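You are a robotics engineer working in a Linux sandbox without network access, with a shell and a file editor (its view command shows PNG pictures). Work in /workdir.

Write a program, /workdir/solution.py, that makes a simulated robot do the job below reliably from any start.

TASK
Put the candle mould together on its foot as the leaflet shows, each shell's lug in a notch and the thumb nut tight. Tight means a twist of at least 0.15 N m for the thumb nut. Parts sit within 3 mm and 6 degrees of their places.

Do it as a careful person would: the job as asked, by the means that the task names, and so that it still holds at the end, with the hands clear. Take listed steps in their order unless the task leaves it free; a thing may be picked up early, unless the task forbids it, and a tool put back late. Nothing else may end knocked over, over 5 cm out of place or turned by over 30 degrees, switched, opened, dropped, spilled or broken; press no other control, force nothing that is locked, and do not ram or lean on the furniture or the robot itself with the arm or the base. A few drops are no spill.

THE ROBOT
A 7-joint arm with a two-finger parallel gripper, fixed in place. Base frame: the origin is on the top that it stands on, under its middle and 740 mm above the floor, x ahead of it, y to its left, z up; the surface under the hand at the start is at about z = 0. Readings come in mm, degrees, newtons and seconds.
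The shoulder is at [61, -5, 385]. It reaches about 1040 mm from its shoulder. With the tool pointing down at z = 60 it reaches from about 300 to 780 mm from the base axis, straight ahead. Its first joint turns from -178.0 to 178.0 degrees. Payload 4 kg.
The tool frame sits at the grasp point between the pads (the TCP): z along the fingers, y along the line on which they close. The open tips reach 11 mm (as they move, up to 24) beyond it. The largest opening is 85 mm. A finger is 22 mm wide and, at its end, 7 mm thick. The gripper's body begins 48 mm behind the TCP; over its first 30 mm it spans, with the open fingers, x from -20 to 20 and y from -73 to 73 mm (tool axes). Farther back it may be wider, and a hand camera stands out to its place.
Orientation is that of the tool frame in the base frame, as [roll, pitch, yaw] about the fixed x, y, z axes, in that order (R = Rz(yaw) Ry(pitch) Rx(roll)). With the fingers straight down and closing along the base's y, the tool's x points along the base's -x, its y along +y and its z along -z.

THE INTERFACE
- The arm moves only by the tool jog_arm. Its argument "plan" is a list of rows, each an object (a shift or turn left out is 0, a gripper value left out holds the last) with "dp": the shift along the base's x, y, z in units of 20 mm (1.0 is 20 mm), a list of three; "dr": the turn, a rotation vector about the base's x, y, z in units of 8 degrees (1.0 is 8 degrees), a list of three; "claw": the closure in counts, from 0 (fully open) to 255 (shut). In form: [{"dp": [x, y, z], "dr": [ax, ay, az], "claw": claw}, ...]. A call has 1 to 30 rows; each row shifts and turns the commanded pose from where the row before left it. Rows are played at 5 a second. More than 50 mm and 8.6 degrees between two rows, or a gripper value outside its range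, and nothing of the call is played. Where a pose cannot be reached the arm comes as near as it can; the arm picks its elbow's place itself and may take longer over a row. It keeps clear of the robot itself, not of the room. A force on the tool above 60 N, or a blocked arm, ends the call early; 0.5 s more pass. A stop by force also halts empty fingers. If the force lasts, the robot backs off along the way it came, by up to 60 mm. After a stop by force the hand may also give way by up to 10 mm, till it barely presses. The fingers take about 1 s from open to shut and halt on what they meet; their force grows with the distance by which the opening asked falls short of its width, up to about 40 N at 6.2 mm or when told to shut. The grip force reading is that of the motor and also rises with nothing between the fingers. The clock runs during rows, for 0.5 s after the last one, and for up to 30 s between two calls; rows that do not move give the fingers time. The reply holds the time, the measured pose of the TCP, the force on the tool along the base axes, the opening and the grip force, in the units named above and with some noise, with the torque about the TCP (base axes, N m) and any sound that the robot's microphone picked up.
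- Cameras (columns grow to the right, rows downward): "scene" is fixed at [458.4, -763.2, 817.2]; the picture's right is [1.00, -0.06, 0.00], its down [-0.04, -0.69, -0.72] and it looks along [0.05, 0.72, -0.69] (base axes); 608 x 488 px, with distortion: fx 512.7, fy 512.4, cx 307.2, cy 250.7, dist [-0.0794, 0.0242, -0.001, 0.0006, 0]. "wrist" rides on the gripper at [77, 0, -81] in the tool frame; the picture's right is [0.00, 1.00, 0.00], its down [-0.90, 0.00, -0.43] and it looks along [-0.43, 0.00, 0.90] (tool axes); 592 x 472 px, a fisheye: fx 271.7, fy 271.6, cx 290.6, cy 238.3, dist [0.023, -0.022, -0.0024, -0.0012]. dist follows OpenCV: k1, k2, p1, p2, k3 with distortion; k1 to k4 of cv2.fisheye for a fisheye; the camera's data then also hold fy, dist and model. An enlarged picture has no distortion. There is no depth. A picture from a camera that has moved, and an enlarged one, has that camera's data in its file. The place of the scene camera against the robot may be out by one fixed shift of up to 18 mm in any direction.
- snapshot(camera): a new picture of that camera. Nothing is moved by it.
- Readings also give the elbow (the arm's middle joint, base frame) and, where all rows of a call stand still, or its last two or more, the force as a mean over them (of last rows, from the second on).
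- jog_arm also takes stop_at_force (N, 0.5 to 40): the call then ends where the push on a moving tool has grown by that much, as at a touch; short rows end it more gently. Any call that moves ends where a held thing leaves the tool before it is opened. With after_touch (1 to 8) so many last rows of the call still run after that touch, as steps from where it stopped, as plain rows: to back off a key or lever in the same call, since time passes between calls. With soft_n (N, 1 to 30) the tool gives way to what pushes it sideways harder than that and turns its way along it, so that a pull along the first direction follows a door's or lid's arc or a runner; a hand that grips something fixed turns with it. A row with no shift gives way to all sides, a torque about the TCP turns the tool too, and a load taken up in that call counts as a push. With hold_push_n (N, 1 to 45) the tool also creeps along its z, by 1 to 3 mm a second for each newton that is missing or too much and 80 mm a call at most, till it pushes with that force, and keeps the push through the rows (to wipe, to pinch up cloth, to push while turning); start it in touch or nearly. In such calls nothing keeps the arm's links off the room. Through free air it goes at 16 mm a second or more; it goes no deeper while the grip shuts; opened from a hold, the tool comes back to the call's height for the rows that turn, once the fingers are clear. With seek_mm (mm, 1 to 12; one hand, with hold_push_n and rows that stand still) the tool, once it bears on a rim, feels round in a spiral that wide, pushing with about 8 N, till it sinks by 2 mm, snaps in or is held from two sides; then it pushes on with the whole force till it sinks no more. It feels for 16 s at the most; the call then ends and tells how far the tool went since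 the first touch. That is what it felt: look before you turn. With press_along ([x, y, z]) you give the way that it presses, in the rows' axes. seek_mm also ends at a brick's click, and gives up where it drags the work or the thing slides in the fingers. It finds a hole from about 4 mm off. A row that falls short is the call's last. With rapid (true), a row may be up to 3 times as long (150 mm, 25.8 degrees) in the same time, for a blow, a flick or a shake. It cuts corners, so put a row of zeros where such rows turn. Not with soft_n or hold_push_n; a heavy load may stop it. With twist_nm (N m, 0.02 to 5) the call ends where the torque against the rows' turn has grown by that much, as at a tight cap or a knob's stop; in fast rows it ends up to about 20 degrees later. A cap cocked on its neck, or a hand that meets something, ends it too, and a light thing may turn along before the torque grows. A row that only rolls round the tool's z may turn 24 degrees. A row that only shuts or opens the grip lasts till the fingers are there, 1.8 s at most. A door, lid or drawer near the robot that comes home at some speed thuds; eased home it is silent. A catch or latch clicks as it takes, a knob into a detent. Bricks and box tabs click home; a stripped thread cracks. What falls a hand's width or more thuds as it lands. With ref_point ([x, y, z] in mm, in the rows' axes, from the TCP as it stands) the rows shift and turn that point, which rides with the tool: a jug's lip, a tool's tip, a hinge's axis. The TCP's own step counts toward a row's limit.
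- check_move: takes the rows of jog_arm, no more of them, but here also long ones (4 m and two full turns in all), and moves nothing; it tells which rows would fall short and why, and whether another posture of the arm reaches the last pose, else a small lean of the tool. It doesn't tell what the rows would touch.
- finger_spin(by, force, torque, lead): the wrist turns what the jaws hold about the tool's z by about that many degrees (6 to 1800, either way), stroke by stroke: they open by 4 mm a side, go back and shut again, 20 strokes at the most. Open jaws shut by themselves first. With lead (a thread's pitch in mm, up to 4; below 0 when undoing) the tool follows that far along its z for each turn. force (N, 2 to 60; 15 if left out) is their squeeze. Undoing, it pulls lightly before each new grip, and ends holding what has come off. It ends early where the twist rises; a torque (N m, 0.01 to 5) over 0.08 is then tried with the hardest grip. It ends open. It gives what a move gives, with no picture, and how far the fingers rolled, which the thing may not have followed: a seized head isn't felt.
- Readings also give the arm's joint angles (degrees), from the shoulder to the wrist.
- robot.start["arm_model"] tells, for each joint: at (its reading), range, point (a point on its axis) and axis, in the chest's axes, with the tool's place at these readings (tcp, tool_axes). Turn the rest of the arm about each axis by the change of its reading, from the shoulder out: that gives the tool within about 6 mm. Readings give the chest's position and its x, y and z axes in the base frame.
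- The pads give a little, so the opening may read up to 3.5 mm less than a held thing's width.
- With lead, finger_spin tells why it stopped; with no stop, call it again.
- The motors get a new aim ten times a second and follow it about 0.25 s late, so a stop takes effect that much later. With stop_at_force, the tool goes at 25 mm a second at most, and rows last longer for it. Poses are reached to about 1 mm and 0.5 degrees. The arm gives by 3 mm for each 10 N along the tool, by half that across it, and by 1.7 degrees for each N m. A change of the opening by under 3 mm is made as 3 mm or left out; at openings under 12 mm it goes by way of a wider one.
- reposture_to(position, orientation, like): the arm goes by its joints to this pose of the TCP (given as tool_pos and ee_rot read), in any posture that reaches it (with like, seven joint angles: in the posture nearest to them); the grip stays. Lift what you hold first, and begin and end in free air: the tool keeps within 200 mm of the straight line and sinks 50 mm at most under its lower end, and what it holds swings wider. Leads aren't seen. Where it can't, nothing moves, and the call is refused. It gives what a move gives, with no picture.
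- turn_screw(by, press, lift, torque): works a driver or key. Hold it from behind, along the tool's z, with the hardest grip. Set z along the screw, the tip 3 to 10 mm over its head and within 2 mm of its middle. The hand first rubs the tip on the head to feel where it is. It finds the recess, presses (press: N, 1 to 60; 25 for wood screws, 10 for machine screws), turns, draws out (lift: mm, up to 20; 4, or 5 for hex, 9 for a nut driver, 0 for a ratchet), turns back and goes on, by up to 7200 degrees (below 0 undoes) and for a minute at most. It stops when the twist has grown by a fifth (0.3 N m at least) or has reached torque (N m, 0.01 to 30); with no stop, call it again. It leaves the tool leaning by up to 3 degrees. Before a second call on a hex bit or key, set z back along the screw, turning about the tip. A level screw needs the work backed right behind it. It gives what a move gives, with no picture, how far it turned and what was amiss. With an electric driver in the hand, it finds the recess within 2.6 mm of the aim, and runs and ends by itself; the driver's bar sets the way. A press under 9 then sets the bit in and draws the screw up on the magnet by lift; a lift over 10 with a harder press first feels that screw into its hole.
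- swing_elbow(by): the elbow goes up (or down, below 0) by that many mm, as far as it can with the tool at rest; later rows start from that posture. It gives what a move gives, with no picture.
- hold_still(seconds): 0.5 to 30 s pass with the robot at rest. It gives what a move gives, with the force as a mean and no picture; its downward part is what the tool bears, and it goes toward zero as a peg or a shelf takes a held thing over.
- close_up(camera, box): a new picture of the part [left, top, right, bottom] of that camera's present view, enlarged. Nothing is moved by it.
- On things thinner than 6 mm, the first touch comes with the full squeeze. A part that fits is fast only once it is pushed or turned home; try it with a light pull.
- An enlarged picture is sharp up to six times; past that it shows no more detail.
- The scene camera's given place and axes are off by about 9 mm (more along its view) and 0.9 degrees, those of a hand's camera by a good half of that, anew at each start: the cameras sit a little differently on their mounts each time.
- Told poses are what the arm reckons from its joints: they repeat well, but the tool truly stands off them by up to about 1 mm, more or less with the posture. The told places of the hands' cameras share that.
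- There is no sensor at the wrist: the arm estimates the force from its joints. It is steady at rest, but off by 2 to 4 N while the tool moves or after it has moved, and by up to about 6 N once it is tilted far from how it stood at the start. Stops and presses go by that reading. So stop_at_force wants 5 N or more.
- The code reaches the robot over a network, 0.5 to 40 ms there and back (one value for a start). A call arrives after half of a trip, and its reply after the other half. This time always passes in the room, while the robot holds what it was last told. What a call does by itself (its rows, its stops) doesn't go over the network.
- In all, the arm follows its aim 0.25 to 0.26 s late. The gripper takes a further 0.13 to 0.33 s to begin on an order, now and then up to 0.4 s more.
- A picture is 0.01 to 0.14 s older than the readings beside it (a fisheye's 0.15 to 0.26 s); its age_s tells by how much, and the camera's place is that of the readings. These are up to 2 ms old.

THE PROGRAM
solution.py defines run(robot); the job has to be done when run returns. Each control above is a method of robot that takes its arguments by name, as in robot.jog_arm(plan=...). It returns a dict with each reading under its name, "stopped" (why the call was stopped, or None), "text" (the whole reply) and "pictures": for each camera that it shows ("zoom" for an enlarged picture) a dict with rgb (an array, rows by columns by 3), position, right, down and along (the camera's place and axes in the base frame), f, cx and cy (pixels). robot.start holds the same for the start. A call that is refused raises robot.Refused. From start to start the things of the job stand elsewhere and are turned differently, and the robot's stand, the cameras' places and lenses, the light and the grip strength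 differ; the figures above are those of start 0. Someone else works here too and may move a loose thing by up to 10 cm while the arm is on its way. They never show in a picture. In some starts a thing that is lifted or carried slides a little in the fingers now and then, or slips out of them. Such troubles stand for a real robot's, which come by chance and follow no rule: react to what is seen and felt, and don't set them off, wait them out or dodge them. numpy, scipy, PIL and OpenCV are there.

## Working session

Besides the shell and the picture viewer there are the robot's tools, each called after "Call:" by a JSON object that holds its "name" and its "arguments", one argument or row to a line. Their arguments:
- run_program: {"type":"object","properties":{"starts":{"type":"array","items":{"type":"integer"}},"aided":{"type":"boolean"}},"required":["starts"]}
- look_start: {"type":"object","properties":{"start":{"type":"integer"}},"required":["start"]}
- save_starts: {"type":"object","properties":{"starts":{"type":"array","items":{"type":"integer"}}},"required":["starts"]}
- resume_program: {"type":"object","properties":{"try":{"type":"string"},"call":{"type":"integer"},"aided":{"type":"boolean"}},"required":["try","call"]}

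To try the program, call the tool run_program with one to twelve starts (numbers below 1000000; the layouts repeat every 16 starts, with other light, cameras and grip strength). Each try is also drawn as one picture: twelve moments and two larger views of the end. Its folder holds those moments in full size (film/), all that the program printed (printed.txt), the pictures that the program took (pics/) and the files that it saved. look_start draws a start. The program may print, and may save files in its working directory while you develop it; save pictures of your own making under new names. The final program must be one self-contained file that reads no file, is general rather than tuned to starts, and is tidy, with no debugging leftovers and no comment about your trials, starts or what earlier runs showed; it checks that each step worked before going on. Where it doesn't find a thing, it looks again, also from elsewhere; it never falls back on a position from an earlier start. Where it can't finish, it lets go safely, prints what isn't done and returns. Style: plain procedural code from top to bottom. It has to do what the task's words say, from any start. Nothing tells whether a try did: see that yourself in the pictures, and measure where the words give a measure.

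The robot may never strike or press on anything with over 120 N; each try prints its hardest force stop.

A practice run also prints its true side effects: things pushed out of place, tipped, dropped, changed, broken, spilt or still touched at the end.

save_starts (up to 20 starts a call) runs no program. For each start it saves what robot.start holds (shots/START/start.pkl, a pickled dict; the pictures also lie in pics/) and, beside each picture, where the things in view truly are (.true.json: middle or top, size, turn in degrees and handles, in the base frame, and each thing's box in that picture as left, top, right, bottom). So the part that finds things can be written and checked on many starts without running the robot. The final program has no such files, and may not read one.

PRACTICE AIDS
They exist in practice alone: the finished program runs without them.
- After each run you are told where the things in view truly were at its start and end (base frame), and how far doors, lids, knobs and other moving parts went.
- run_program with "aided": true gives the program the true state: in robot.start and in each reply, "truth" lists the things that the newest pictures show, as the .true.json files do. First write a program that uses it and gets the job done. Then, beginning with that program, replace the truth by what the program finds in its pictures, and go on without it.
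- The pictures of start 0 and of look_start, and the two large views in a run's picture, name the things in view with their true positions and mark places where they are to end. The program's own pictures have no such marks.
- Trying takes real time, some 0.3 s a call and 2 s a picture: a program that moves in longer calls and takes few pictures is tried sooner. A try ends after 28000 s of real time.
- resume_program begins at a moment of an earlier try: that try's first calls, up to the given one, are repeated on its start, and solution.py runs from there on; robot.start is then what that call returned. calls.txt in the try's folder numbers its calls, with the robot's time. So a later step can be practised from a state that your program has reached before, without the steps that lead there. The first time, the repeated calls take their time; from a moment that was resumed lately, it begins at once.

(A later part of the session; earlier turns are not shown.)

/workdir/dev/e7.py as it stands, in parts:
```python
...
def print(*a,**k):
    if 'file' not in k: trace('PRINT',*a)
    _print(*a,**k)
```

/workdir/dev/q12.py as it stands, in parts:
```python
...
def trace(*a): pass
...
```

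```bash
cd /workdir && grep -v "inspect\|push \|peg\|calibration view" runs/046_start248/trace.txt | cut -c1-230 | sed -n 1,60p; echo; grep -n -B4 -A4 "60 N\|above" runs/046_start252/trace.txt | grep -v "nut from" | cut -c1-220 | head -30
```

```text
[26 c20 cpu11] leaflet [[[584.0, -64.0], 72.0, 0.59], [[680.0, -64.0], -132.0, 0.58], [[880.0, 60.0], 177.0, 0.31]]
[26 c20 cpu12] foot [[[548.0, 204.0], 9.0, 0.55], [[944.0, 76.0], 36.0, 0.21], [[628.0, 360.0], 12.0, 0.17]]
[86 c45 cpu17] calibrated [0.48, 0.56] [80.21, 3.17, -82.02] [0.02, 0.08, -0.03] [547.62, 199.07, 0.07] 97.48
[86 c45 cpu28] leaflet [[[584.0, -68.0], 72.0, 0.6], [[676.0, -68.0], -132.0, 0.6], [[880.0, 56.0], 177.0, 0.31]]
[86 c45 cpu31] tray [[[328.0, -60.0], 45.0, 0.74], [[728.0, 340.0], 45.0, 0.54], [[16.0, -24.0], 78.0, 0.35]]
[111 c52 cpu32] tray 0 1.77 [328.11, -60.19, -0.17] 45.05
[132 c62 cpu34] tray 1 1.45 [724.05, 336.53, -0.05] 45.06
[132 c62 cpu35] plug spots [[[680.0, 280.0], 0.4300000071525574], [[864.0, 0.0], 0.10000000149011612], [[788.0, -92.0], 0.029999999329447746], [[904.0, 128.0], 0.029999999329447746]]
[141 c66 cpu36] blue band spots [[[332.0, -124.0], 0.12999999523162842], [[716.0, -192.0], 0.07999999821186066], [[760.0, -48.0], 0.03999999910593033], [[836.0, 56.0], 0.019999999552965164]]
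[155 c75 cpu38] yellow band spots [[[396.0, -72.0], 0.18000000715255737], [[740.0, 328.0], 0.15000000596046448], [[692.0, -140.0], 0.019999999552965164], [[256.0, -204.0], 0.019999999552965164]]
[165 c82 cpu39] collar spots [[[256.0, -200.0], 0.4000000059604645], [[780.0, 116.0], 0.1899999976158142], [[764.0, -40.0], 0.019999999552965164], [[652.0, 340.0], 0.009999999776482582]]
[174 c88 cpu41] wick bar spots [[[328.0, 8.0], 0.30000001192092896], [[752.0, 32.0], 0.05000000074505806], [[772.0, -80.0], 0.03999999910593033], [[688.0, -136.0], 0.019999999552965164]]
[184 c94 cpu42] first shell spots [[[760.0, 4.0], 2.4100000858306885], [[808.0, 64.0], 2.299999952316284], [[628.0, 328.0], 2.0999999046325684], [[676.0, -136.0], 1.8899999856948853]]
[233 c103 cpu105] STOPPED reposture_to the held thing left the tool; the commanded pose is now the measured one
[282 c114 cpu170] STOPPED reposture_to the force on the tool passed its limit at 62 N (the readings are from after the stop); the commanded pose is now the measured one
[323 c123 cpu294] second shell spots [[[760.0, 4.0], 2.4100000858306885], [[808.0, 64.0], 2.299999952316284], [[628.0, 328.0], 2.0999999046325684], [[676.0, -136.0], 1.8899999856948853]]
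[476 c147 cpu553] thumb nut spots [[[732.0, 328.0], 0.6000000238418579], [[696.0, -136.0], 0.5600000023841858], [[764.0, -44.0], 0.41999998688697815], [[832.0, 60.0], 0.41999998688697815]]
[547 c164 cpu573] saved found
[584 c186 cpu574] first shell spots [[[576.0, 388.0], 2.4800000190734863], [[712.0, -84.0], 2.2799999713897705], [[380.0, 0.0], 1.9600000381469727], [[308.0, 96.0], 1.8899999856948853]]
[781 c235 cpu837] first shell spots [[[564.0, 380.0], 2.4200000762939453], [[340.0, -68.0], 2.1500000953674316], [[372.0, -4.0], 1.940000057220459], [[300.0, 96.0], 1.8600000143051147]]
[972 c280 cpu1076] first shell spots [[[560.0, 396.0], 2.490000009536743], [[704.0, -80.0], 2.109999895095825], [[348.0, -68.0], 2.0799999237060547], [[372.0, -4.0], 1.9800000190734863]]
[1167 c329 cpu1309] second shell spots [[[580.0, 388.0], 2.4600000381469727], [[712.0, -84.0], 2.2799999713897705], [[384.0, 4.0], 1.9600000381469727], [[308.0, 96.0], 1.899999976158142]]
[1362 c378 cpu1553] second shell spots [[[564.0, 380.0], 2.430000066757202], [[340.0, -68.0], 2.1700000762939453], [[376.0, 4.0], 1.9500000476837158], [[300.0, 96.0], 1.8600000143051147]]
[1552 c423 cpu1803] second shell spots [[[556.0, 384.0], 2.380000114440918], [[704.0, -80.0], 2.109999895095825], [[348.0, -68.0], 2.0899999141693115], [[372.0, -4.0], 2.009999990463257]]
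[1690 c452 cpu2049] plan plug None 6.85 45 38.8 False [38.6, 51.94, 0.0, 105.56, -61.42, -30.11, 28.4] [61.07, 38.27, 0.0, 112.44, -122.07, -55.57, 35.89]
[1735 c459 cpu2049] part plug [0.01, 0.01] 0.01 [-4.6, -7.01, -0.01] [678.89, 276.01, 4.94] -179.94
[1735 c459 cpu2049] PRINT The plug is not where it was seen.
[1754 c468 cpu2050] plug spots [[[832.0, 432.0], 0.4399999976158142], [[584.0, 408.0], 0.019999999552965164], [[952.0, 300.0], 0.009999999776482582], [[820.0, 24.0], 0.009999999776482582]]
[1765 c475 cpu2052] plan plug None 11.92 45 38.8 False [29.6, 73.89, 35.0, 51.92, -90.35, 51.24, 90.61] [61.07, 38.27, 0.0, 112.44, -122.07, -55.57, 35.89]
[1780 c481 cpu2052] part plug [0.91] 0.91 [-0.14, 0.23, 0.85] [830.54, 431.32, 5.79] -119.99
[1782 c483 cpu2052] part plug [0.84] 0.88 [0.09, -0.06, 0.07] [830.63, 431.26, 5.86] -119.99
[1786 c485 cpu2052]   feel [0.32, 0.32, -0.08] [-4.0, -1.6, -0.7] None
[1788 c486 cpu2052] gripped 32.8 40.8 [-4.6, -2.3, 0.8]
[1792 c490 cpu2052] in hand plug 0.93 [0.35, -0.11, 0.71] [-0.46, 1.4, 0.7] w 32.4 39.8
[1792 c491 cpu2052] STOPPED reposture_to refused
[1804 c498 cpu2053]   foot wide 0.01 0.01
[1804 c498 cpu2053] foot 0.01 [-15.16, 12.05, 0.15] 97.17 tip [532.47, 211.03, 162.23]
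[1804 c498 cpu2053] PRINT The foot is not where it was seen.
[1818 c504 cpu2054] foot [[[588.0, 380.0], 3.0, 0.17], [[584.0, 104.0], 72.0, 0.15], [[724.0, 252.0], 45.0, 0.14]]
[1832 c513 cpu2054] STOPPED reposture_to refused
[1836 c516 cpu2054] STOPPED reposture_to refused
[1846 c522 cpu2054] STOPPED reposture_to the held thing left the tool; the commanded pose is now the measured one
[1846 c522 cpu2054] TEXT ['heard: thud']
[1850 c523 cpu2054] TEXT ['heard: thud, thud, thud']
[1854 c528 cpu2055] foot [[[604.0, 396.0], 84.0, 0.47], [[316.0, -148.0], 45.0, 0.16], [[808.0, 344.0], 45.0, 0.15]]
[1868 c535 cpu2056] foot 0.57 [1.23, 3.95, -0.04] 83.81 tip [605.38, 399.75, 162.03]
[1868 c535 cpu2056] foot 0.47 [0.97, 3.53, 0.52] 173.53 tip [605.41, 399.74, 162.59]
[1868 c535 cpu2056] PRINT The plug has left the fingers.
[1868 c535 cpu2056] LOST 22.4 0.0 [589.36, 365.47, 237.44]
[1872 c539 cpu2056] foot 0.67 [-0.29, -0.66, 0.65] 83.67 tip [605.05, 399.06, 162.68]
[1872 c540 cpu2056] CHECK plug 0.25 [-1.33, -0.11, 14.24] lean 1.33 yaw 0.01
[1877 c544 cpu2057] foot 0.61 [0.35, 0.45, -0.45] 83.45 tip [605.44, 399.74, 162.22]
[1877 c545 cpu2057] CHECK plug 0.16 [-0.51, -0.16, -1.12] lean 1.35 yaw 0.01
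[1877 c546 cpu2060] CHECK wide plug 0.24 [-6.52, -0.49, 1.98] lean 11.64
[1877 c547 cpu2061] foot 0.63 [0.29, -0.14, 0.66] 83.33 tip [605.59, 399.51, 162.88]
[1897 c555 cpu2061] plug spots [[[748.0, 512.0], 0.009999999776482582], [[892.0, 448.0], 0.009999999776482582], [[292.0, 120.0], 0.009999999776482582], [[944.0, 312.0], 0.009999999776482582]]
[1923 c574 cpu2063] plug spots [[[764.0, -104.0], 0.019999999552965164], [[732.0, -92.0], 0.019999999552965164], [[292.0, 100.0], 0.019999999552965164], [[824.0, 12.0], 0.019999999552965164]]
[1947 c593 cpu2064] plug spots [[[332.0, -68.0], 0.009999999776482582], [[292.0, 100.0], 0.009999999776482582], [[752.0, -84.0], 0.009999999776482582], [[780.0, 516.0], 0.009999999776482582]]
[1972 c612 cpu2065] plug spots [[[724.0, -96.0], 0.019999999552965164], [[332.0, -64.0], 0.009999999776482582], [[292.0, 100.0], 0.009999999776482582], [[832.0, 16.0], 0.009999999776482582]]
[1972 c612 cpu2065] saved failed

81-[288 c172 cpu54]     push 6.82 31.5 16.7
82-[289 c173 cpu54]     push 3.72 26.2 17.3
83-[290 c174 cpu54]     push 3.22 29.2 17.7
84-[292 c175 cpu54]     push 3.22 32.0 17.7
85:[293 c176 cpu54] STOPPED jog_arm stopped in row 3: the force on the tool passed its limit at 60 N (the readings are from after the stop); the commanded pose is now the measured one
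86-[293 c176 cpu54] pressed 0.22
87-[302 c182 cpu54] foot 0.48 [0.42, 0.75, -1.07] 48.24 tip [388.93, -40.62, 161.31]
88-[302 c183 cpu54] CHECK plug 0.84 [-1.07, 0.25, 2.48] lean 0.26 yaw -0.0
89-[302 c183 cpu54] saved plug
--
218-[767 c497 cpu88]   feel [-0.02, -0.31, -0.57] [-0.7, 1.5, -0.3] None
219-[772 c502 cpu88] foot 0.53 [-0.12, -0.21, -0.43] 48.22 tip [388.31, -40.99, 163.3]
220-[772 c503 cpu89] CHECK thumb nut 0.8 [0.08, 0.2, -0.37] lean 0.42 yaw 0.0
221-[772 c503 cpu89] saved thumb_nut
223-[782 c509 cpu89]   feel [-0.12, 0.11, -0.5] [-1.7, 1.6, 0.7] None
224-[788 c514 cpu89] GAP 0.9 0.71 5.46 [0.19, 1.22, -1.92] 0.37
225-[788 c514 cpu89] PRINT The mould is together and its nut is tight.
```

View /workdir/runs/046_start248/film.png

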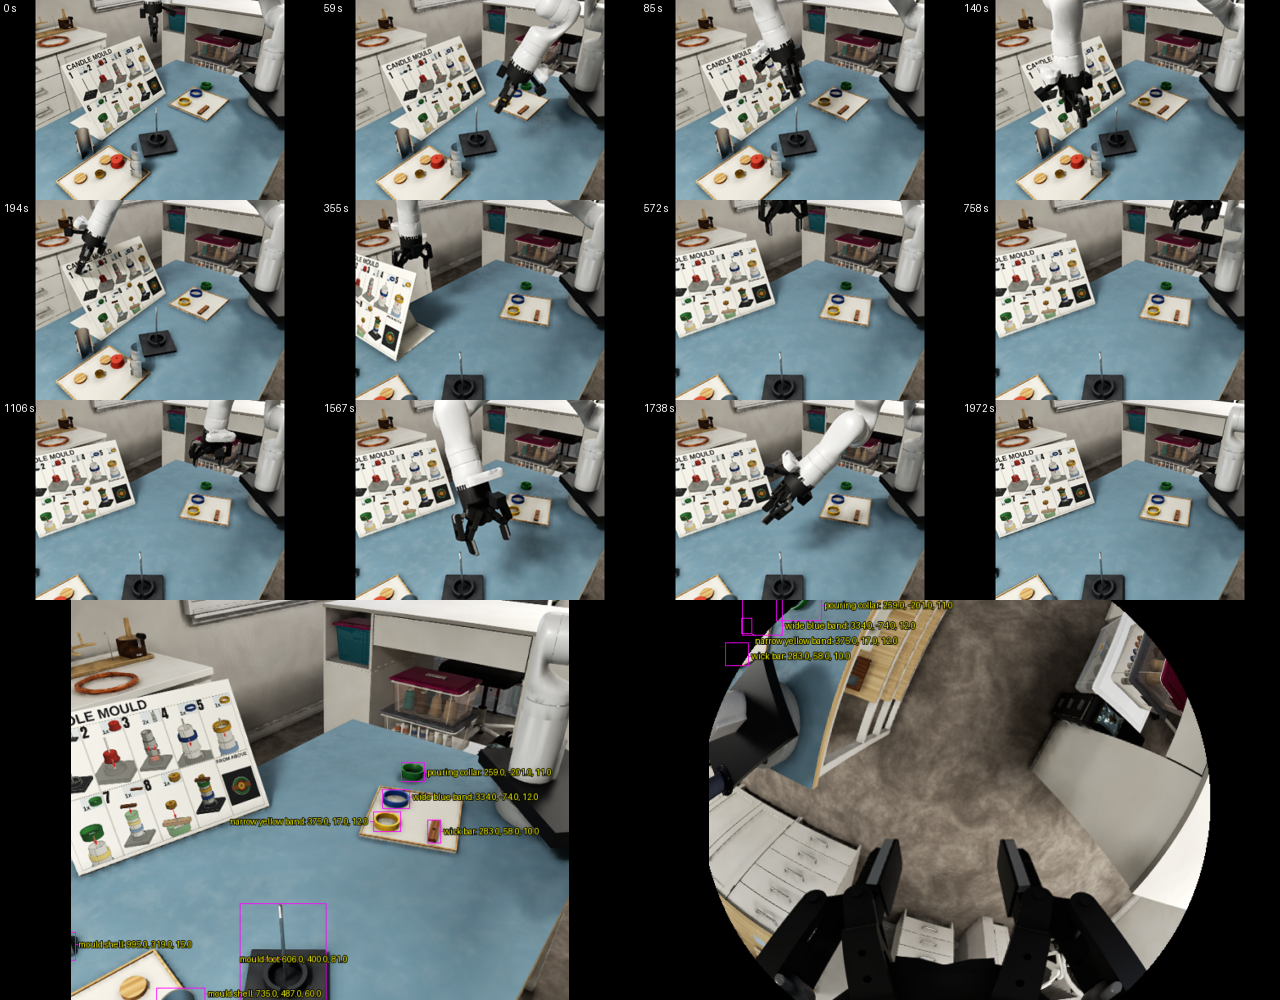

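```bash
cd /workdir && sed -n 1,183p src/j_map.py; python3 - <<'EOF'
import glob,re,ast
rows=[]
for f in sorted(glob.glob('/workdir/runs/0[2-4]*/trace.txt')):
    L=[l for l in open(f) if '] leaflet [' in l]
    if L:
        s=ast.literal_eval(L[-1].split('leaflet ',1)[1]); rows.append((round(s[0][2]-s[1][2],2),f.split('/')[3],s[0],s[1]))
rows.sort(); print(len(rows))
for r in rows[:14]: print(r)
EOF
```

```text
# ---------------------------------------------------------------- the table seen from above

STEP = 4.0
GROUND = np.stack(np.meshgrid(np.arange(-320, 1000, STEP), np.arange(-760, 760, STEP), [0.0]), -1)[:, :, 0]

# Middle and half width of the hue, then the ranges of saturation and of brightness.
COLOURS = {"bluish": (199, 25, 0.12, 0.6, 0.2, 9), "table": (199, 12, 0.15, 0.5, 0.15, 9),
           "white": (0, 180, 0, 0.15, 0.5, 9), "dark": (0, 180, 0, 0.2, 0.08, 0.42), "wood": (37, 10, 0.2, 0.7, 0.3, 9),
           "cloth": (336, 20, 0.2, 0.9, 0.2, 9), "plug": (7, 10, 0.5, 1, 0.25, 9),
           "blue band": (224, 15, 0.42, 1, 0.1, 9), "yellow band": (53, 12, 0.3, 1, 0.3, 9),
           "collar": (120, 36, 0.25, 1, 0.12, 9), "wick bar": (23, 8, 0.35, 1, 0.2, 9),
           "thumb nut": (47, 15, 0.35, 1, 0.15, 9)}
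TABLE_TINT = np.array([0.82, 1.04, 1.14])


def coloured(view, colour):
    """Which pixels have that colour; "odd" asks for sharp edges and for all that is neither table nor tray."""
    if colour == "odd":
        across, down = slopes(view, 1.0)
        busy = cv2.dilate(np.clip(np.sqrt((across ** 2 + down ** 2).sum(2)) - 0.7, 0, 1), np.ones((3, 3)))
        return np.maximum(busy, 1 - coloured(view, "table") - coloured(view, "white"))
    balanced = cv2.GaussianBlur(view["rgb"], (0, 0), 0.7) * np.float32(STATE["balance"] / 255)
    hue, purity, value = cv2.split(cv2.cvtColor(balanced, cv2.COLOR_RGB2HSV))
    middle, half, *bounds = COLOURS[colour]
    return ((np.abs(wrapped(hue - middle)) <= half) & (purity >= bounds[0]) & (purity <= bounds[1])
            & (value >= bounds[2]) & (value <= bounds[3])).astype(np.float32)


def balance_colours(views):
    """Takes out the camera's colour cast by the table's known tint."""
    pixels = np.vstack([view["rgb"][coloured(view, "bluish") > 0] for view in views]) + 1.0
    if len(pixels):
        STATE["balance"] = TABLE_TINT / np.median(pixels / pixels.mean(1, keepdims=True), 0)


def colour_share(views, colour, points):
    """The share of the points that have that colour, in the view where it is greatest."""
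    shares = [0.0]
    for view in views:
        pixels = to_pixels(view, carry(inverse(camera_of(view)), points))
        columns, rows = np.round(pixels[in_frame(view, pixels)]).astype(int).T
        shares.append(coloured(view, colour)[rows, columns].sum() / len(points))
    return float(max(shares))


def cell_of(points):
    return (np.asarray(points)[..., :2] - GROUND[0, 0, :2]) / STEP


def hull_points(body, margin):
    """Corners of a block or a post, grown by a margin."""
    if "radius" in body:
        angle = np.linspace(-np.pi, np.pi, 13) / (2 if body["cut"] else 1)
        rim = np.c_[np.cos(angle), np.sin(angle)] * (body["radius"] + margin) - [margin * body["cut"], 0]
        local = np.vstack([np.c_[rim, np.full(13, height)] for height in body["span"]])
    else:
        local = body["middle"] + (body["half"] + margin) * (2 * np.indices((2, 2, 2)).reshape(3, -1).T - 1)
    return carry(inverse(body["back"]), local)


def ground_pixels(view):
    """Where the view shows each cell of the table's plane, and how sharply."""
    local = carry(inverse(camera_of(view)), GROUND)
    pixels = to_pixels(view, local).astype(np.float32)
    sharpness = np.clip(camera_of(view)[2, 3] / np.linalg.norm(local, axis=-1), 0, 1) ** 3
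    return pixels, (in_frame(view, pixels) * sharpness).astype(np.float32)


def ground_layer(view, colour):
    """The view's pixels of a colour as they lie in the table's plane."""
    smooth = cv2.GaussianBlur(coloured(view, colour), (0, 0), 1.0)
    return cv2.remap(smooth, ground_pixels(view)[0], None, cv2.INTER_LINEAR)


def open_ground(view, margin):
    """How well the view sees each cell of the table's plane past the fingers and the known bodies."""
    eye = camera_of(view)[:3, 3]
    weight = ground_pixels(view)[1]
    fingers = [block(view["hand"] @ place, -half, half, 0) for place, half in hand_boxes(view["width"])[:12]]
    for body in fingers + [body for body in obstacles() if body["name"] not in ("table", "unknown", "cloth")]:
        points = hull_points(body, margin)
        scale = eye[2] / np.maximum(eye[2] - points[:, 2:], 5.0)
        cv2.fillConvexPoly(weight, cv2.convexHull(np.round(cell_of(eye + (points - eye) * scale)).astype(np.int32)), 0)
    if "leaflet" in STATE["places"]:
        weight *= STATE["top"]
    if STATE["clutter"]:
        weight *= cv2.dilate(cv2.blur(ground_layer(view, "cloth"), (3, 3)), np.ones((7, 7))) < 0.7
    return weight


def at_height(view, layer, height):
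    """A layer of the table's plane as it lies in a plane that much higher."""
    eye = camera_of(view)[:3, 3]
    scale = eye[2] / max(eye[2] - height, 20)
    return cv2.warpAffine(layer, np.c_[scale * np.eye(2), (1 - scale) * cell_of(eye)], layer.shape[::-1],
                          flags=cv2.INTER_LINEAR | cv2.WARP_INVERSE_MAP)


def shares_of(views, margin, colour, heights, unseen=0.0):
    """For each height and cell, the share of the views that show the colour at that height over the cell."""
    total = np.full((len(heights),) + GROUND.shape[:2], 0.1, np.float32)
    seen = total * unseen
    for view in views:
        weight = open_ground(view, margin)
        layer = weight * ground_layer(view, colour)
        seen += np.array([at_height(view, layer, height) for height in heights])
        total += np.array([at_height(view, weight, height) for height in heights])
    return seen / total


def peaks_of(score, apart, count):
    """Rows and columns of a layer's highest peaks."""
    rows, columns = np.nonzero((score == ndimage.maximum_filter(score, int(2 * apart / STEP) + 1)) & (score > 0))
    return [(rows[k], columns[k]) for k in np.argsort(-score[rows, columns])[:count]]


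def map_table(views):
    """Notes how far the table's top reaches, and how far each cell of it is from the edge."""
    blue = cv2.erode((shares_of(views, 15, "table", [0])[0] > 0.5).astype(np.uint8), np.ones((5, 5)))
    labels, _ = ndimage.label(blue)
    large = np.bincount(labels.ravel())[labels] > 200
    top = np.zeros(blue.shape, np.uint8)
    if (blue & large).any():
        cv2.fillConvexPoly(top, cv2.convexHull(cv2.findNonZero(blue & large)), 1)
    STATE["top"] = cv2.dilate(top, np.ones((5, 5))) > 0
    STATE["inland"] = STEP * ndimage.distance_transform_edt(np.pad(STATE["top"], 1))[1:-1, 1:-1]


def patch(half_x, half_y, y=0.0, rim=1000.0):
    """Points that fill a rectangle, or only a rim of it."""
    grid = np.meshgrid(np.arange(-half_x, half_x + 1, 2.0), np.arange(-half_y, half_y + 1, 2.0), [0])
    points = np.stack(grid, -1).reshape(-1, 3)
    return points[(np.abs(points[:, :2]) > [half_x - rim, half_y - rim]).any(1)] + [0, y, 0]


# What large things look like from above: colour, height, weight and where, and the turn after which they repeat.
PATTERNS = {
    "leaflet": ([(colour, z, weight, patch(206, 4, 0.53 * z - 96)) for z in (14, 130, 250)
                 for colour, weight in (("white", 0.2), ("table", -0.5))]
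                + [("table", 0, 0.3, patch(210, 8, -108)),
                   ("table", 0, 0.3, patch(232, 50, -46)[np.abs(patch(232, 50)[:, 0]) > 214])], 360),
    "foot": ([("dark", 13, 1.0, patch(54, 54, rim=24)), ("dark", 13, -1.0, patch(80, 80, rim=18))], 90),
    "tray": ([("white", 5, 0.7, patch(96, 92, rim=50)), ("table", 0, 0.3, patch(124, 120, rim=14)),
              ("white", 5, -0.5, patch(124, 120, rim=14))], 90),
}


def pattern_spots(kind, views, count):
    """The likeliest poses of a large thing, each with how well the colours agree."""
    marks, period = PATTERNS[kind]
    layers = [shares_of(views, 10, colour, [height], 0.3)[0] for colour, height, _, _ in marks]
    turns = np.arange(0, period, 3.0)
    best, which = np.full(GROUND.shape[:2], -9.0), np.zeros(GROUND.shape[:2])
    for turn in turns:
        score = 0
        for layer, (_, _, weight, points) in zip(layers, marks):
            cells = np.round(carry(rot_z(turn), points)[:, :2] / STEP).astype(int)
            half = np.abs(cells).max()
            kernel = np.zeros((2 * half + 1, 2 * half + 1), np.float32)
            np.add.at(kernel, (half + cells[:, 1], half + cells[:, 0]), weight / len(cells))
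            score = score + cv2.filter2D(layer, -1, kernel)
        best, which = np.maximum(best, score), np.where(score > best, turn, which)
    peaks = peaks_of(best * STATE["top"], 80, count)
    return [(shift(*GROUND[cell]) @ rot_z(which[cell]), best[cell]) for cell in peaks]


def map_cloth(views):
    """Notes the room that cloth on the table takes up, as a field of distances to it."""
    STATE["clutter"] = []
    solid = shares_of(views, 6, "cloth", np.arange(4, 124, 8)).T > 0.65
    solid &= ndimage.binary_opening(solid[..., :3].any(-1) & STATE["top"].T, np.ones((5, 5)))[..., None]
    if solid.sum() > 300:
        solid = np.maximum.accumulate(solid[..., ::-1], -1)[..., ::-1]
        cells = np.argwhere(solid.any(-1))
        (x0, y0), (x1, y1) = cells.min(0), cells.max(0) + 1
        room = np.pad(~solid[x0:x1, y0:y1], ((10, 10), (10, 10), (0, 5)), constant_values=True)
        cell = np.array([STEP, STEP, 8.0])
        STATE["clutter"] = [{"name": "cloth", "back": inverse(shift(*GROUND[y0, x0] + [-10, -10, 0.5] * cell)),
                             "cell": cell, "field": ndimage.distance_transform_edt(room, cell), "margin": 4.0}]

Traceback (most recent call last):
  File "<stdin>", line 6, in <module>
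IndexError: list index out of range
```

```bash
cd /workdir; ls; ls runs | tail -30; wc -l src/*
```

```text
__pycache__
bak
build.sh
dev
final.py
lst.py
mont.py
pics
rect.py
runs
shots
solution.py
src
start0
039_start235
040_start234
041_start234
042_start234
043_start227
044_start227
045_start236
045_start237
045_start238
045_start239
045_start240
045_start241
045_start242
045_start243
045_start244
045_start245
045_start246
045_start247
046_start248
046_start249
046_start250
046_start251
046_start252
046_start253
046_start254
046_start255
046_start256
046_start257
046_start258
046_start259
    87 src/a_geom.py
   130 src/b_shapes.py
    58 src/c_parts.py
   157 src/d_fit.py
    87 src/e_arm.py
   124 src/f_space.py
   278 src/g_motion.py
   451 src/h_plan.py
   106 src/i_see.py
   194 src/j_map.py
   174 src/k_find.py
   566 src/m_work.py
  2412 total
```

```bash
cd /workdir; cat src/j_map.py
```

```text
# ---------------------------------------------------------------- the table seen from above

STEP = 4.0
GROUND = np.stack(np.meshgrid(np.arange(-320, 1000, STEP), np.arange(-760, 760, STEP), [0.0]), -1)[:, :, 0]

# Middle and half width of the hue, then the ranges of saturation and of brightness.
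COLOURS = {"bluish": (199, 25, 0.12, 0.6, 0.2, 9), "table": (199, 12, 0.15, 0.5, 0.15, 9),
           "white": (0, 180, 0, 0.15, 0.5, 9), "dark": (0, 180, 0, 0.2, 0.08, 0.42), "wood": (37, 10, 0.2, 0.7, 0.3, 9),
           "cloth": (336, 20, 0.2, 0.9, 0.2, 9), "plug": (7, 10, 0.5, 1, 0.25, 9),
           "blue band": (224, 15, 0.42, 1, 0.1, 9), "yellow band": (53, 12, 0.3, 1, 0.3, 9),
           "collar": (120, 36, 0.25, 1, 0.12, 9), "wick bar": (23, 8, 0.35, 1, 0.2, 9),
           "thumb nut": (47, 15, 0.35, 1, 0.15, 9)}
TABLE_TINT = np.array([0.82, 1.04, 1.14])


def coloured(view, colour):
    """Which pixels have that colour; "odd" asks for sharp edges and for all that is neither table nor tray."""
    if colour == "odd":
        across, down = slopes(view, 1.0)
        busy = cv2.dilate(np.clip(np.sqrt((across ** 2 + down ** 2).sum(2)) - 0.7, 0, 1), np.ones((3, 3)))
        return np.maximum(busy, 1 - coloured(view, "table") - coloured(view, "white"))
    balanced = cv2.GaussianBlur(view["rgb"], (0, 0), 0.7) * np.float32(STATE["balance"] / 255)
    hue, purity, value = cv2.split(cv2.cvtColor(balanced, cv2.COLOR_RGB2HSV))
    middle, half, *bounds = COLOURS[colour]
    return ((np.abs(wrapped(hue - middle)) <= half) & (purity >= bounds[0]) & (purity <= bounds[1])
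            & (value >= bounds[2]) & (value <= bounds[3])).astype(np.float32)


def balance_colours(views):
    """Takes out the camera's colour cast by the table's known tint."""
    pixels = np.vstack([view["rgb"][coloured(view, "bluish") > 0] for view in views]) + 1.0
    if len(pixels):
        STATE["balance"] = TABLE_TINT / np.median(pixels / pixels.mean(1, keepdims=True), 0)


def colour_share(views, colour, points):
    """The share of the points that have that colour, in the view where it is greatest."""
    shares = [0.0]
    for view in views:
        pixels = to_pixels(view, carry(inverse(camera_of(view)), points))
        columns, rows = np.round(pixels[in_frame(view, pixels)]).astype(int).T
        shares.append(coloured(view, colour)[rows, columns].sum() / len(points))
    return float(max(shares))


def cell_of(points):
    return (np.asarray(points)[..., :2] - GROUND[0, 0, :2]) / STEP


def hull_points(body, margin):
    """Corners of a block or a post, grown by a margin."""
    if "radius" in body:
        angle = np.linspace(-np.pi, np.pi, 13) / (2 if body["cut"] else 1)
        rim = np.c_[np.cos(angle), np.sin(angle)] * (body["radius"] + margin) - [margin * body["cut"], 0]
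        local = np.vstack([np.c_[rim, np.full(13, height)] for height in body["span"]])
    else:
        local = body["middle"] + (body["half"] + margin) * (2 * np.indices((2, 2, 2)).reshape(3, -1).T - 1)
    return carry(inverse(body["back"]), local)


def ground_pixels(view):
    """Where the view shows each cell of the table's plane, and how sharply."""
    local = carry(inverse(camera_of(view)), GROUND)
    pixels = to_pixels(view, local).astype(np.float32)
    sharpness = np.clip(camera_of(view)[2, 3] / np.linalg.norm(local, axis=-1), 0, 1) ** 3
    return pixels, (in_frame(view, pixels) * sharpness).astype(np.float32)


def ground_layer(view, colour):
    """The view's pixels of a colour as they lie in the table's plane."""
    smooth = cv2.GaussianBlur(coloured(view, colour), (0, 0), 1.0)
    return cv2.remap(smooth, ground_pixels(view)[0], None, cv2.INTER_LINEAR)


def open_ground(view, margin):
    """How well the view sees each cell of the table's plane past the fingers and the known bodies."""
    eye = camera_of(view)[:3, 3]
    weight = ground_pixels(view)[1]
    fingers = [block(view["hand"] @ place, -half, half, 0) for place, half in hand_boxes(view["width"])[:12]]
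    for body in fingers + [body for body in obstacles() if body["name"] not in ("table", "unknown", "cloth")]:
        points = hull_points(body, margin)
        scale = eye[2] / np.maximum(eye[2] - points[:, 2:], 5.0)
        cv2.fillConvexPoly(weight, cv2.convexHull(np.round(cell_of(eye + (points - eye) * scale)).astype(np.int32)), 0)
    if "leaflet" in STATE["places"]:
        weight *= STATE["top"]
    if STATE["clutter"]:
        weight *= cv2.dilate(cv2.blur(ground_layer(view, "cloth"), (3, 3)), np.ones((7, 7))) < 0.7
    return weight


def at_height(view, layer, height):
    """A layer of the table's plane as it lies in a plane that much higher."""
    eye = camera_of(view)[:3, 3]
    scale = eye[2] / max(eye[2] - height, 20)
    return cv2.warpAffine(layer, np.c_[scale * np.eye(2), (1 - scale) * cell_of(eye)], layer.shape[::-1],
                          flags=cv2.INTER_LINEAR | cv2.WARP_INVERSE_MAP)


def shares_of(views, margin, colour, heights, unseen=0.0):
    """For each height and cell, the share of the views that show the colour at that height over the cell."""
    total = np.full((len(heights),) + GROUND.shape[:2], 0.1, np.float32)
    seen = total * unseen
    for view in views:
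        weight = open_ground(view, margin)
        layer = weight * ground_layer(view, colour)
        seen += np.array([at_height(view, layer, height) for height in heights])
        total += np.array([at_height(view, weight, height) for height in heights])
    return seen / total


def peaks_of(score, apart, count):
    """Rows and columns of a layer's highest peaks."""
    rows, columns = np.nonzero((score == ndimage.maximum_filter(score, int(2 * apart / STEP) + 1)) & (score > 0))
    return [(rows[k], columns[k]) for k in np.argsort(-score[rows, columns])[:count]]


def map_table(views):
    """Notes how far the table's top reaches, and how far each cell of it is from the edge."""
    blue = cv2.erode((shares_of(views, 15, "table", [0])[0] > 0.5).astype(np.uint8), np.ones((5, 5)))
    labels, _ = ndimage.label(blue)
    large = np.bincount(labels.ravel())[labels] > 200
    top = np.zeros(blue.shape, np.uint8)
    if (blue & large).any():
        cv2.fillConvexPoly(top, cv2.convexHull(cv2.findNonZero(blue & large)), 1)
    STATE["top"] = cv2.dilate(top, np.ones((5, 5))) > 0
    STATE["inland"] = STEP * ndimage.distance_transform_edt(np.pad(STATE["top"], 1))[1:-1, 1:-1]


def patch(half_x, half_y, y=0.0, rim=1000.0):
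    """Points that fill a rectangle, or only a rim of it."""
    grid = np.meshgrid(np.arange(-half_x, half_x + 1, 2.0), np.arange(-half_y, half_y + 1, 2.0), [0])
    points = np.stack(grid, -1).reshape(-1, 3)
    return points[(np.abs(points[:, :2]) > [half_x - rim, half_y - rim]).any(1)] + [0, y, 0]


# What large things look like from above: colour, height, weight and where, and the turn after which they repeat.
PATTERNS = {
    "leaflet": ([(colour, z, weight, patch(206, 4, 0.53 * z - 96)) for z in (14, 130, 250)
                 for colour, weight in (("white", 0.2), ("table", -0.5))]
                + [("table", 0, 0.3, patch(210, 8, -108)),
                   ("table", 0, 0.3, patch(232, 50, -46)[np.abs(patch(232, 50)[:, 0]) > 214])], 360),
    "foot": ([("dark", 13, 1.0, patch(54, 54, rim=24)), ("dark", 13, -1.0, patch(80, 80, rim=18))], 90),
    "tray": ([("white", 5, 0.7, patch(96, 92, rim=50)), ("table", 0, 0.3, patch(124, 120, rim=14)),
              ("white", 5, -0.5, patch(124, 120, rim=14))], 90),
}


def pattern_spots(kind, views, count):
    """The likeliest poses of a large thing, each with how well the colours agree."""
    marks, period = PATTERNS[kind]
    layers = [shares_of(views, 10, colour, [height], 0.3)[0] for colour, height, _, _ in marks]
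    turns = np.arange(0, period, 3.0)
    best, which = np.full(GROUND.shape[:2], -9.0), np.zeros(GROUND.shape[:2])
    for turn in turns:
        score = 0
        for layer, (_, _, weight, points) in zip(layers, marks):
            cells = np.round(carry(rot_z(turn), points)[:, :2] / STEP).astype(int)
            half = np.abs(cells).max()
            kernel = np.zeros((2 * half + 1, 2 * half + 1), np.float32)
            np.add.at(kernel, (half + cells[:, 1], half + cells[:, 0]), weight / len(cells))
            score = score + cv2.filter2D(layer, -1, kernel)
        best, which = np.maximum(best, score), np.where(score > best, turn, which)
    peaks = peaks_of(best * STATE["top"], 80, count)
    return [(shift(*GROUND[cell]) @ rot_z(which[cell]), best[cell]) for cell in peaks]


def map_cloth(views):
    """Notes the room that cloth on the table takes up, as a field of distances to it."""
    STATE["clutter"] = []
    solid = shares_of(views, 6, "cloth", np.arange(4, 124, 8)).T > 0.65
    solid &= ndimage.binary_opening(solid[..., :3].any(-1) & STATE["top"].T, np.ones((5, 5)))[..., None]
    if solid.sum() > 300:
        solid = np.maximum.accumulate(solid[..., ::-1], -1)[..., ::-1]
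        cells = np.argwhere(solid.any(-1))
        (x0, y0), (x1, y1) = cells.min(0), cells.max(0) + 1
        room = np.pad(~solid[x0:x1, y0:y1], ((10, 10), (10, 10), (0, 5)), constant_values=True)
        cell = np.array([STEP, STEP, 8.0])
        STATE["clutter"] = [{"name": "cloth", "back": inverse(shift(*GROUND[y0, x0] + [-10, -10, 0.5] * cell)),
                             "cell": cell, "field": ndimage.distance_transform_edt(room, cell), "margin": 4.0}]


def part_spots(name, views, count):
    """The likeliest places on the table for a part that none of the known things accounts for."""
    if "shell" in name:
        score = shares_of(views, 5, "odd", (5, 55, 105), 0.2).sum(0)
    else:
        score = shares_of(views, 5, name, [SHAPES[name]["middle"][2] + 4])[0]
        score += shares_of(views, 5, "odd", [12])[0] * (0.5 if name == "thumb nut" else 0.02)
    size = min(SHAPES[name]["reach"], 25)
    score = cv2.GaussianBlur(score * STATE["top"], (0, 0), 0.85 * size / STEP)
    trace(name, "spots", [(GROUND[cell][:2], score[cell]) for cell in peaks_of(score, size, count)])
    return [GROUND[cell] for cell in peaks_of(score, size, count) if score[cell] > 0.03]
```

```bash
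cd /workdir; cat src/k_find.py; cat dev/load.py
```

```text
# ---------------------------------------------------------------- finding the things

def survey(attempt):
    """Pictures of all the table from high above; each attempt takes them from other places."""
    here = hand_pose()
    move_to(shift(z=max(min(390 - here[2, 3], 200), 0)) @ here, 200)
    around = own_stand() + [table_top(300)] if "leaflet" not in STATE["places"] else obstacles()
    views = []
    bearings = np.linspace(75, -110, 6) + (0, 18, -18)[attempt % 3]
    for bearing in bearings if heading(here[:3, 3]) > -20 else bearings[::-1]:
        over = rot_z(bearing) @ shift((470, 580, 400)[attempt % 3], 0, 390)
        joints = postures(np.array([over @ rot_z(side) @ DOWN @ shift(x=-77) for side in (90, -90)]))[1]
        joints = joints[arm_clearance(joints, around) > 0]
        if len(joints) and travel(joints[np.argmin(strain(joints) + distance(joints, joints_now()))], around):
            views.append(snapshot())
    return views


def find_large(kind, views, least):
    """Poses of the large things of a kind whose colours agree at least that well, the best first."""
    spots = pattern_spots(kind, views, 3)
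    trace(kind, [(pose[:2, 3], heading(pose[:3, 0]), likeness) for pose, likeness in spots])
    return [shift(z=STATE["level"]) @ pose for pose, likeness in spots if likeness > least]


def find_leaflet(views):
    """Notes how far the table reaches and where the leaflet stands on it."""
    STATE["places"].pop("leaflet", None)
    map_table(views)
    for pose in find_large("leaflet", views, 0.45)[:1]:
        STATE["places"]["leaflet"] = pose


def measure_tray(name, spot):
    """Notes the pose of a tray near a spot, if there is one, and the round pegs on it."""
    views = []
    for _ in range(2):
        views += closer_view(spot[:3, 3], 130, views)
    starts = [fit for turn in (0, 90) for fit in best_shifts(TRAY, spot @ rot_z(turn), views, 12, count=5)]
    fits = [refine(TRAY, start, views, (3, 3, 0.1, 0.01, 0.01, 2), 2.0, finest=0.5) for start, _ in starts]
    rim, disc = patch(103, 98, rim=1.5) + [0, 0, 9], patch(13, 13, rim=4) + [0, 0, 8]
    tray, score = best_of((pose, score + colour_share(views, "wood", carry(pose, rim))) for pose, score in fits)
    trace(name, score, tray[:3, 3], heading(tray[:3, 0]))
    if score > 0.6:
        STATE["places"][name] = tray
        for turn in (0, 90, 180, 270):
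            peg = tray @ rot_z(turn) @ shift(50, 50, 5)
            trace("  peg", colour_share(views, "wood", carry(peg, disc)))
            if colour_share(views, "wood", carry(peg, disc)) > 0.6:
                STATE["places"][f"peg {turn} of {name}"] = peg


def sunk(name, pose):
    """How far a part in that pose would reach into the table."""
    return STATE["level"] - carry(pose, SHAPES[name]["edges"][:, :3])[:, 2].min()


def propped_fit(shape, pose, views, blockers):
    """The best fit near a pose for a part that may lie propped up on something."""
    steps = np.array([[0, 0, 4, 10, 0, 0], [0, 0, 4, -10, 0, 0], [0, 0, 4, 0, 10, 0], [0, 0, 4, 0, -10, 0]])
    starts = [pose] + [nudged(pose, step, carry(pose, shape["middle"])) for step in steps]
    return best_of(refine(shape, start, views, (3, 3, 3, 10, 10, 10), 3.0, blockers, finest=0.3) for start in starts)


def inspect(name, spot):
    """Looks closely at a spot from two sides; gives the pose of the part there, or None if it is not there."""
    shape, views = SHAPES[name], []
    for _ in range(2):
        views += closer_view(np.r_[spot[:2], shape["middle"][2]], shape["reach"] + 30, views)
    blockers = blockers_for(name, spot)
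    ring = [spot] + [spot + 26 * rot_z(turn)[:3, 0] for turn in range(0, 360, 60) if "shell" in name]
    rests = PARTS[name]["rests"]
    guesses = [(rest, 0, ring) for rest in rests]
    if "shell" in name:
        guesses = [(0, 0, [spot])] + guesses + [(95.4, roll, ring) for roll in (25, -25, 55, -55)]
    else:
        guesses += [(tilt, 0, ring) for tilt in range(20, max(rests), 20) if np.abs(tilt - np.array(rests)).min() > 10]
    best = None, 0.38
    for rest, roll, spots in guesses:
        starts = [pose for middle in spots for pose in rest_poses(name, middle, rest, 15, roll)]
        level = best_fit(shape, starts, views, (4, 4, 1.5, 0.1, 0.1, 8), 18, blockers)
        loose, score = propped_fit(shape, level[0], views, blockers)
        trace("inspect", name, spot[:2], rest, roll, len(spots), level[1], level[0][:3, 3], heading(level[0][:3, 0]), "loose", score, lean(loose))
        fits = [level, (loose, score - 0.08)]
        best = best_of([best] + [(pose, share - 0.08 * max(sunk(name, pose) - 2, 0)) for pose, share in fits])
        if best[1] > (0.5 if "shell" in name else 0.62):
            break
    return best[0]


def find_part(name, views):
    """Notes where a part lies; tells whether it was at any of the places that the views suggest."""
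    for spot in part_spots(name, views, 4):
        STATE["tag"] = name + " %.0f %.0f" % tuple(spot[:2])
        pose = inspect(name, spot)
        if pose is not None:
            STATE["places"][name] = pose
            return True
    return False


def views_round(spot):
    """Two wide pictures of the table round a spot."""
    views = []
    for _ in range(2):
        if go_to_look(np.r_[spot[:2], 0], (340, 400), (10, 25), np.arange(0, 360, 30), 12.0, views, True):
            views.append(snapshot())
    return views


def search(name):
    """Looks for a part, first round where it was last seen and then all over the table."""
    get_clear()
    if name in STATE["lost"] and find_part(name, views_round(carry(STATE["lost"][name], SHAPES[name]["middle"]))):
        return True
    return any(find_part(name, survey(attempt)) for attempt in (1, 2, 0))


def find_missing(needed):
    """Looks for the parts that have been lost from sight; tells whether the needed one is known then."""
    for name in PARTS:
        if name not in STATE["places"] and (name == needed or name not in STATE["absent"]) and not search(name):
            STATE["absent"].add(name)
    return needed in STATE["places"]


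def find_foot_again():
    """Looks for the foot once it has been moved; tells whether it was found."""
    places = STATE["places"]
    old = places["foot"]
    get_clear()
    for attempt in range(4):
        mould = {name: places.pop(name) for name in ["foot"] + STATE["fitted"]}
        spots, views = find_large("foot", survey(attempt) if attempt else views_round(old[:3, 3]), 0.3)[:1], []
        for spot in spots * 2:
            views += closer_view(spot[:3, 3] + [0, 0, 70], 100, views)
        places.update(mould)
        for spot in spots:
            turn = wrapped(heading(spot[:3, 0]) - heading(old[:3, 0]), 90)
            fits = []
            for angle in (turn, turn - np.copysign(90, turn)):
                move_foot(shift(*spot[:2, 3], old[2, 3]) @ rot_z(heading(old[:3, 0]) + angle))
                score = measure_foot(views)
                fits.append((places["foot"], score * (1 - abs(angle) / 1200)))
            pose, score = best_of(fits)
            move_foot(pose if score else old)
            if score:
                return True
    return False


def learn_scene():
    """Finds what is on the table; tells whether the foot is among it."""
    places, views = STATE["places"], []
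    for attempt in (0, 0, 1, 2):
        STATE["tag"] = "survey"
        views = survey(attempt) + (views if attempt else [])
        balance_colours(views)
        find_leaflet(views)
        STATE["tag"] = "cal"
        if ("leaflet" in places or attempt == 2) and any(calibrate(foot) for foot in find_large("foot", views, 0.35)):
            break
    else:
        return False
    find_leaflet(views)
    map_cloth(views)
    STATE["tag"] = "tray"
    for number, spot in enumerate(find_large("tray", views, 0.5)):
        measure_tray(f"tray {number}", spot)
    for name in sorted(PARTS, key=lambda name: ("shell" in name) + 2 * (name == "thumb nut")):
        find_part(name, views)
    return True
OFFLINE=True
import glob as _g, json, time
for _f in sorted(_g.glob('/workdir/src/[a-z]_*.py'))+['/workdir/dev/hooks.py','/workdir/dev/vis.py']: exec(compile(open(_f).read(),_f,'exec'))
NOM=MOUNT
def trace(*a): print(*[_r(x) for x in a],flush=True)
def logview(e):
    v=toview(e); v['blockers']=finger_blockers(v['hand'],e['pic'].get('width',e.get('w',85)))
    if e.get('held'): v['blockers']=v['blockers']+[(SHAPES[e['held'][0]],v['hand']@e['held'][1])]
    return v
class FakeRobot: pass
def fake(s):
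    r=FakeRobot(); r.start=pickle.load(open(f'/workdir/shots/{s}/start.pkl','rb')); begin(r); return r
def all_truth(s):
    out={}
    for k in range(s%16,64,16):
        for cam in('scene','wrist'):
            f=f'/workdir/shots/{k}/pics/000_{cam}.true.json'
            if os.path.exists(f):
                for t in json.load(open(f))['things']: out.setdefault((t['name'],round(t['centre'][0]/20),round(t['centre'][1]/20)),t)
    return list(out.values())
def load_survey(run,s,calibrated=True):
    r=fake(s if os.path.exists(f'/workdir/shots/{s}') else s%16); d=f'/workdir/runs/{run}_start{s}'
    if calibrated and os.path.exists(d+'/state_cal.pkl'): STATE['mount']=pickle.load(open(d+'/state_cal.pkl','rb'))['mount']
    L=load_log(d); return L,[logview(e) for e in L if e['tag']=='survey']
def truth_places(s):
    keep=STATE['places'],STATE['clutter']; STATE['places'],STATE['clutter']={},[]
    truth_world(all_truth(s)); out=STATE['places']; STATE['places'],STATE['clutter']=keep; return out
```

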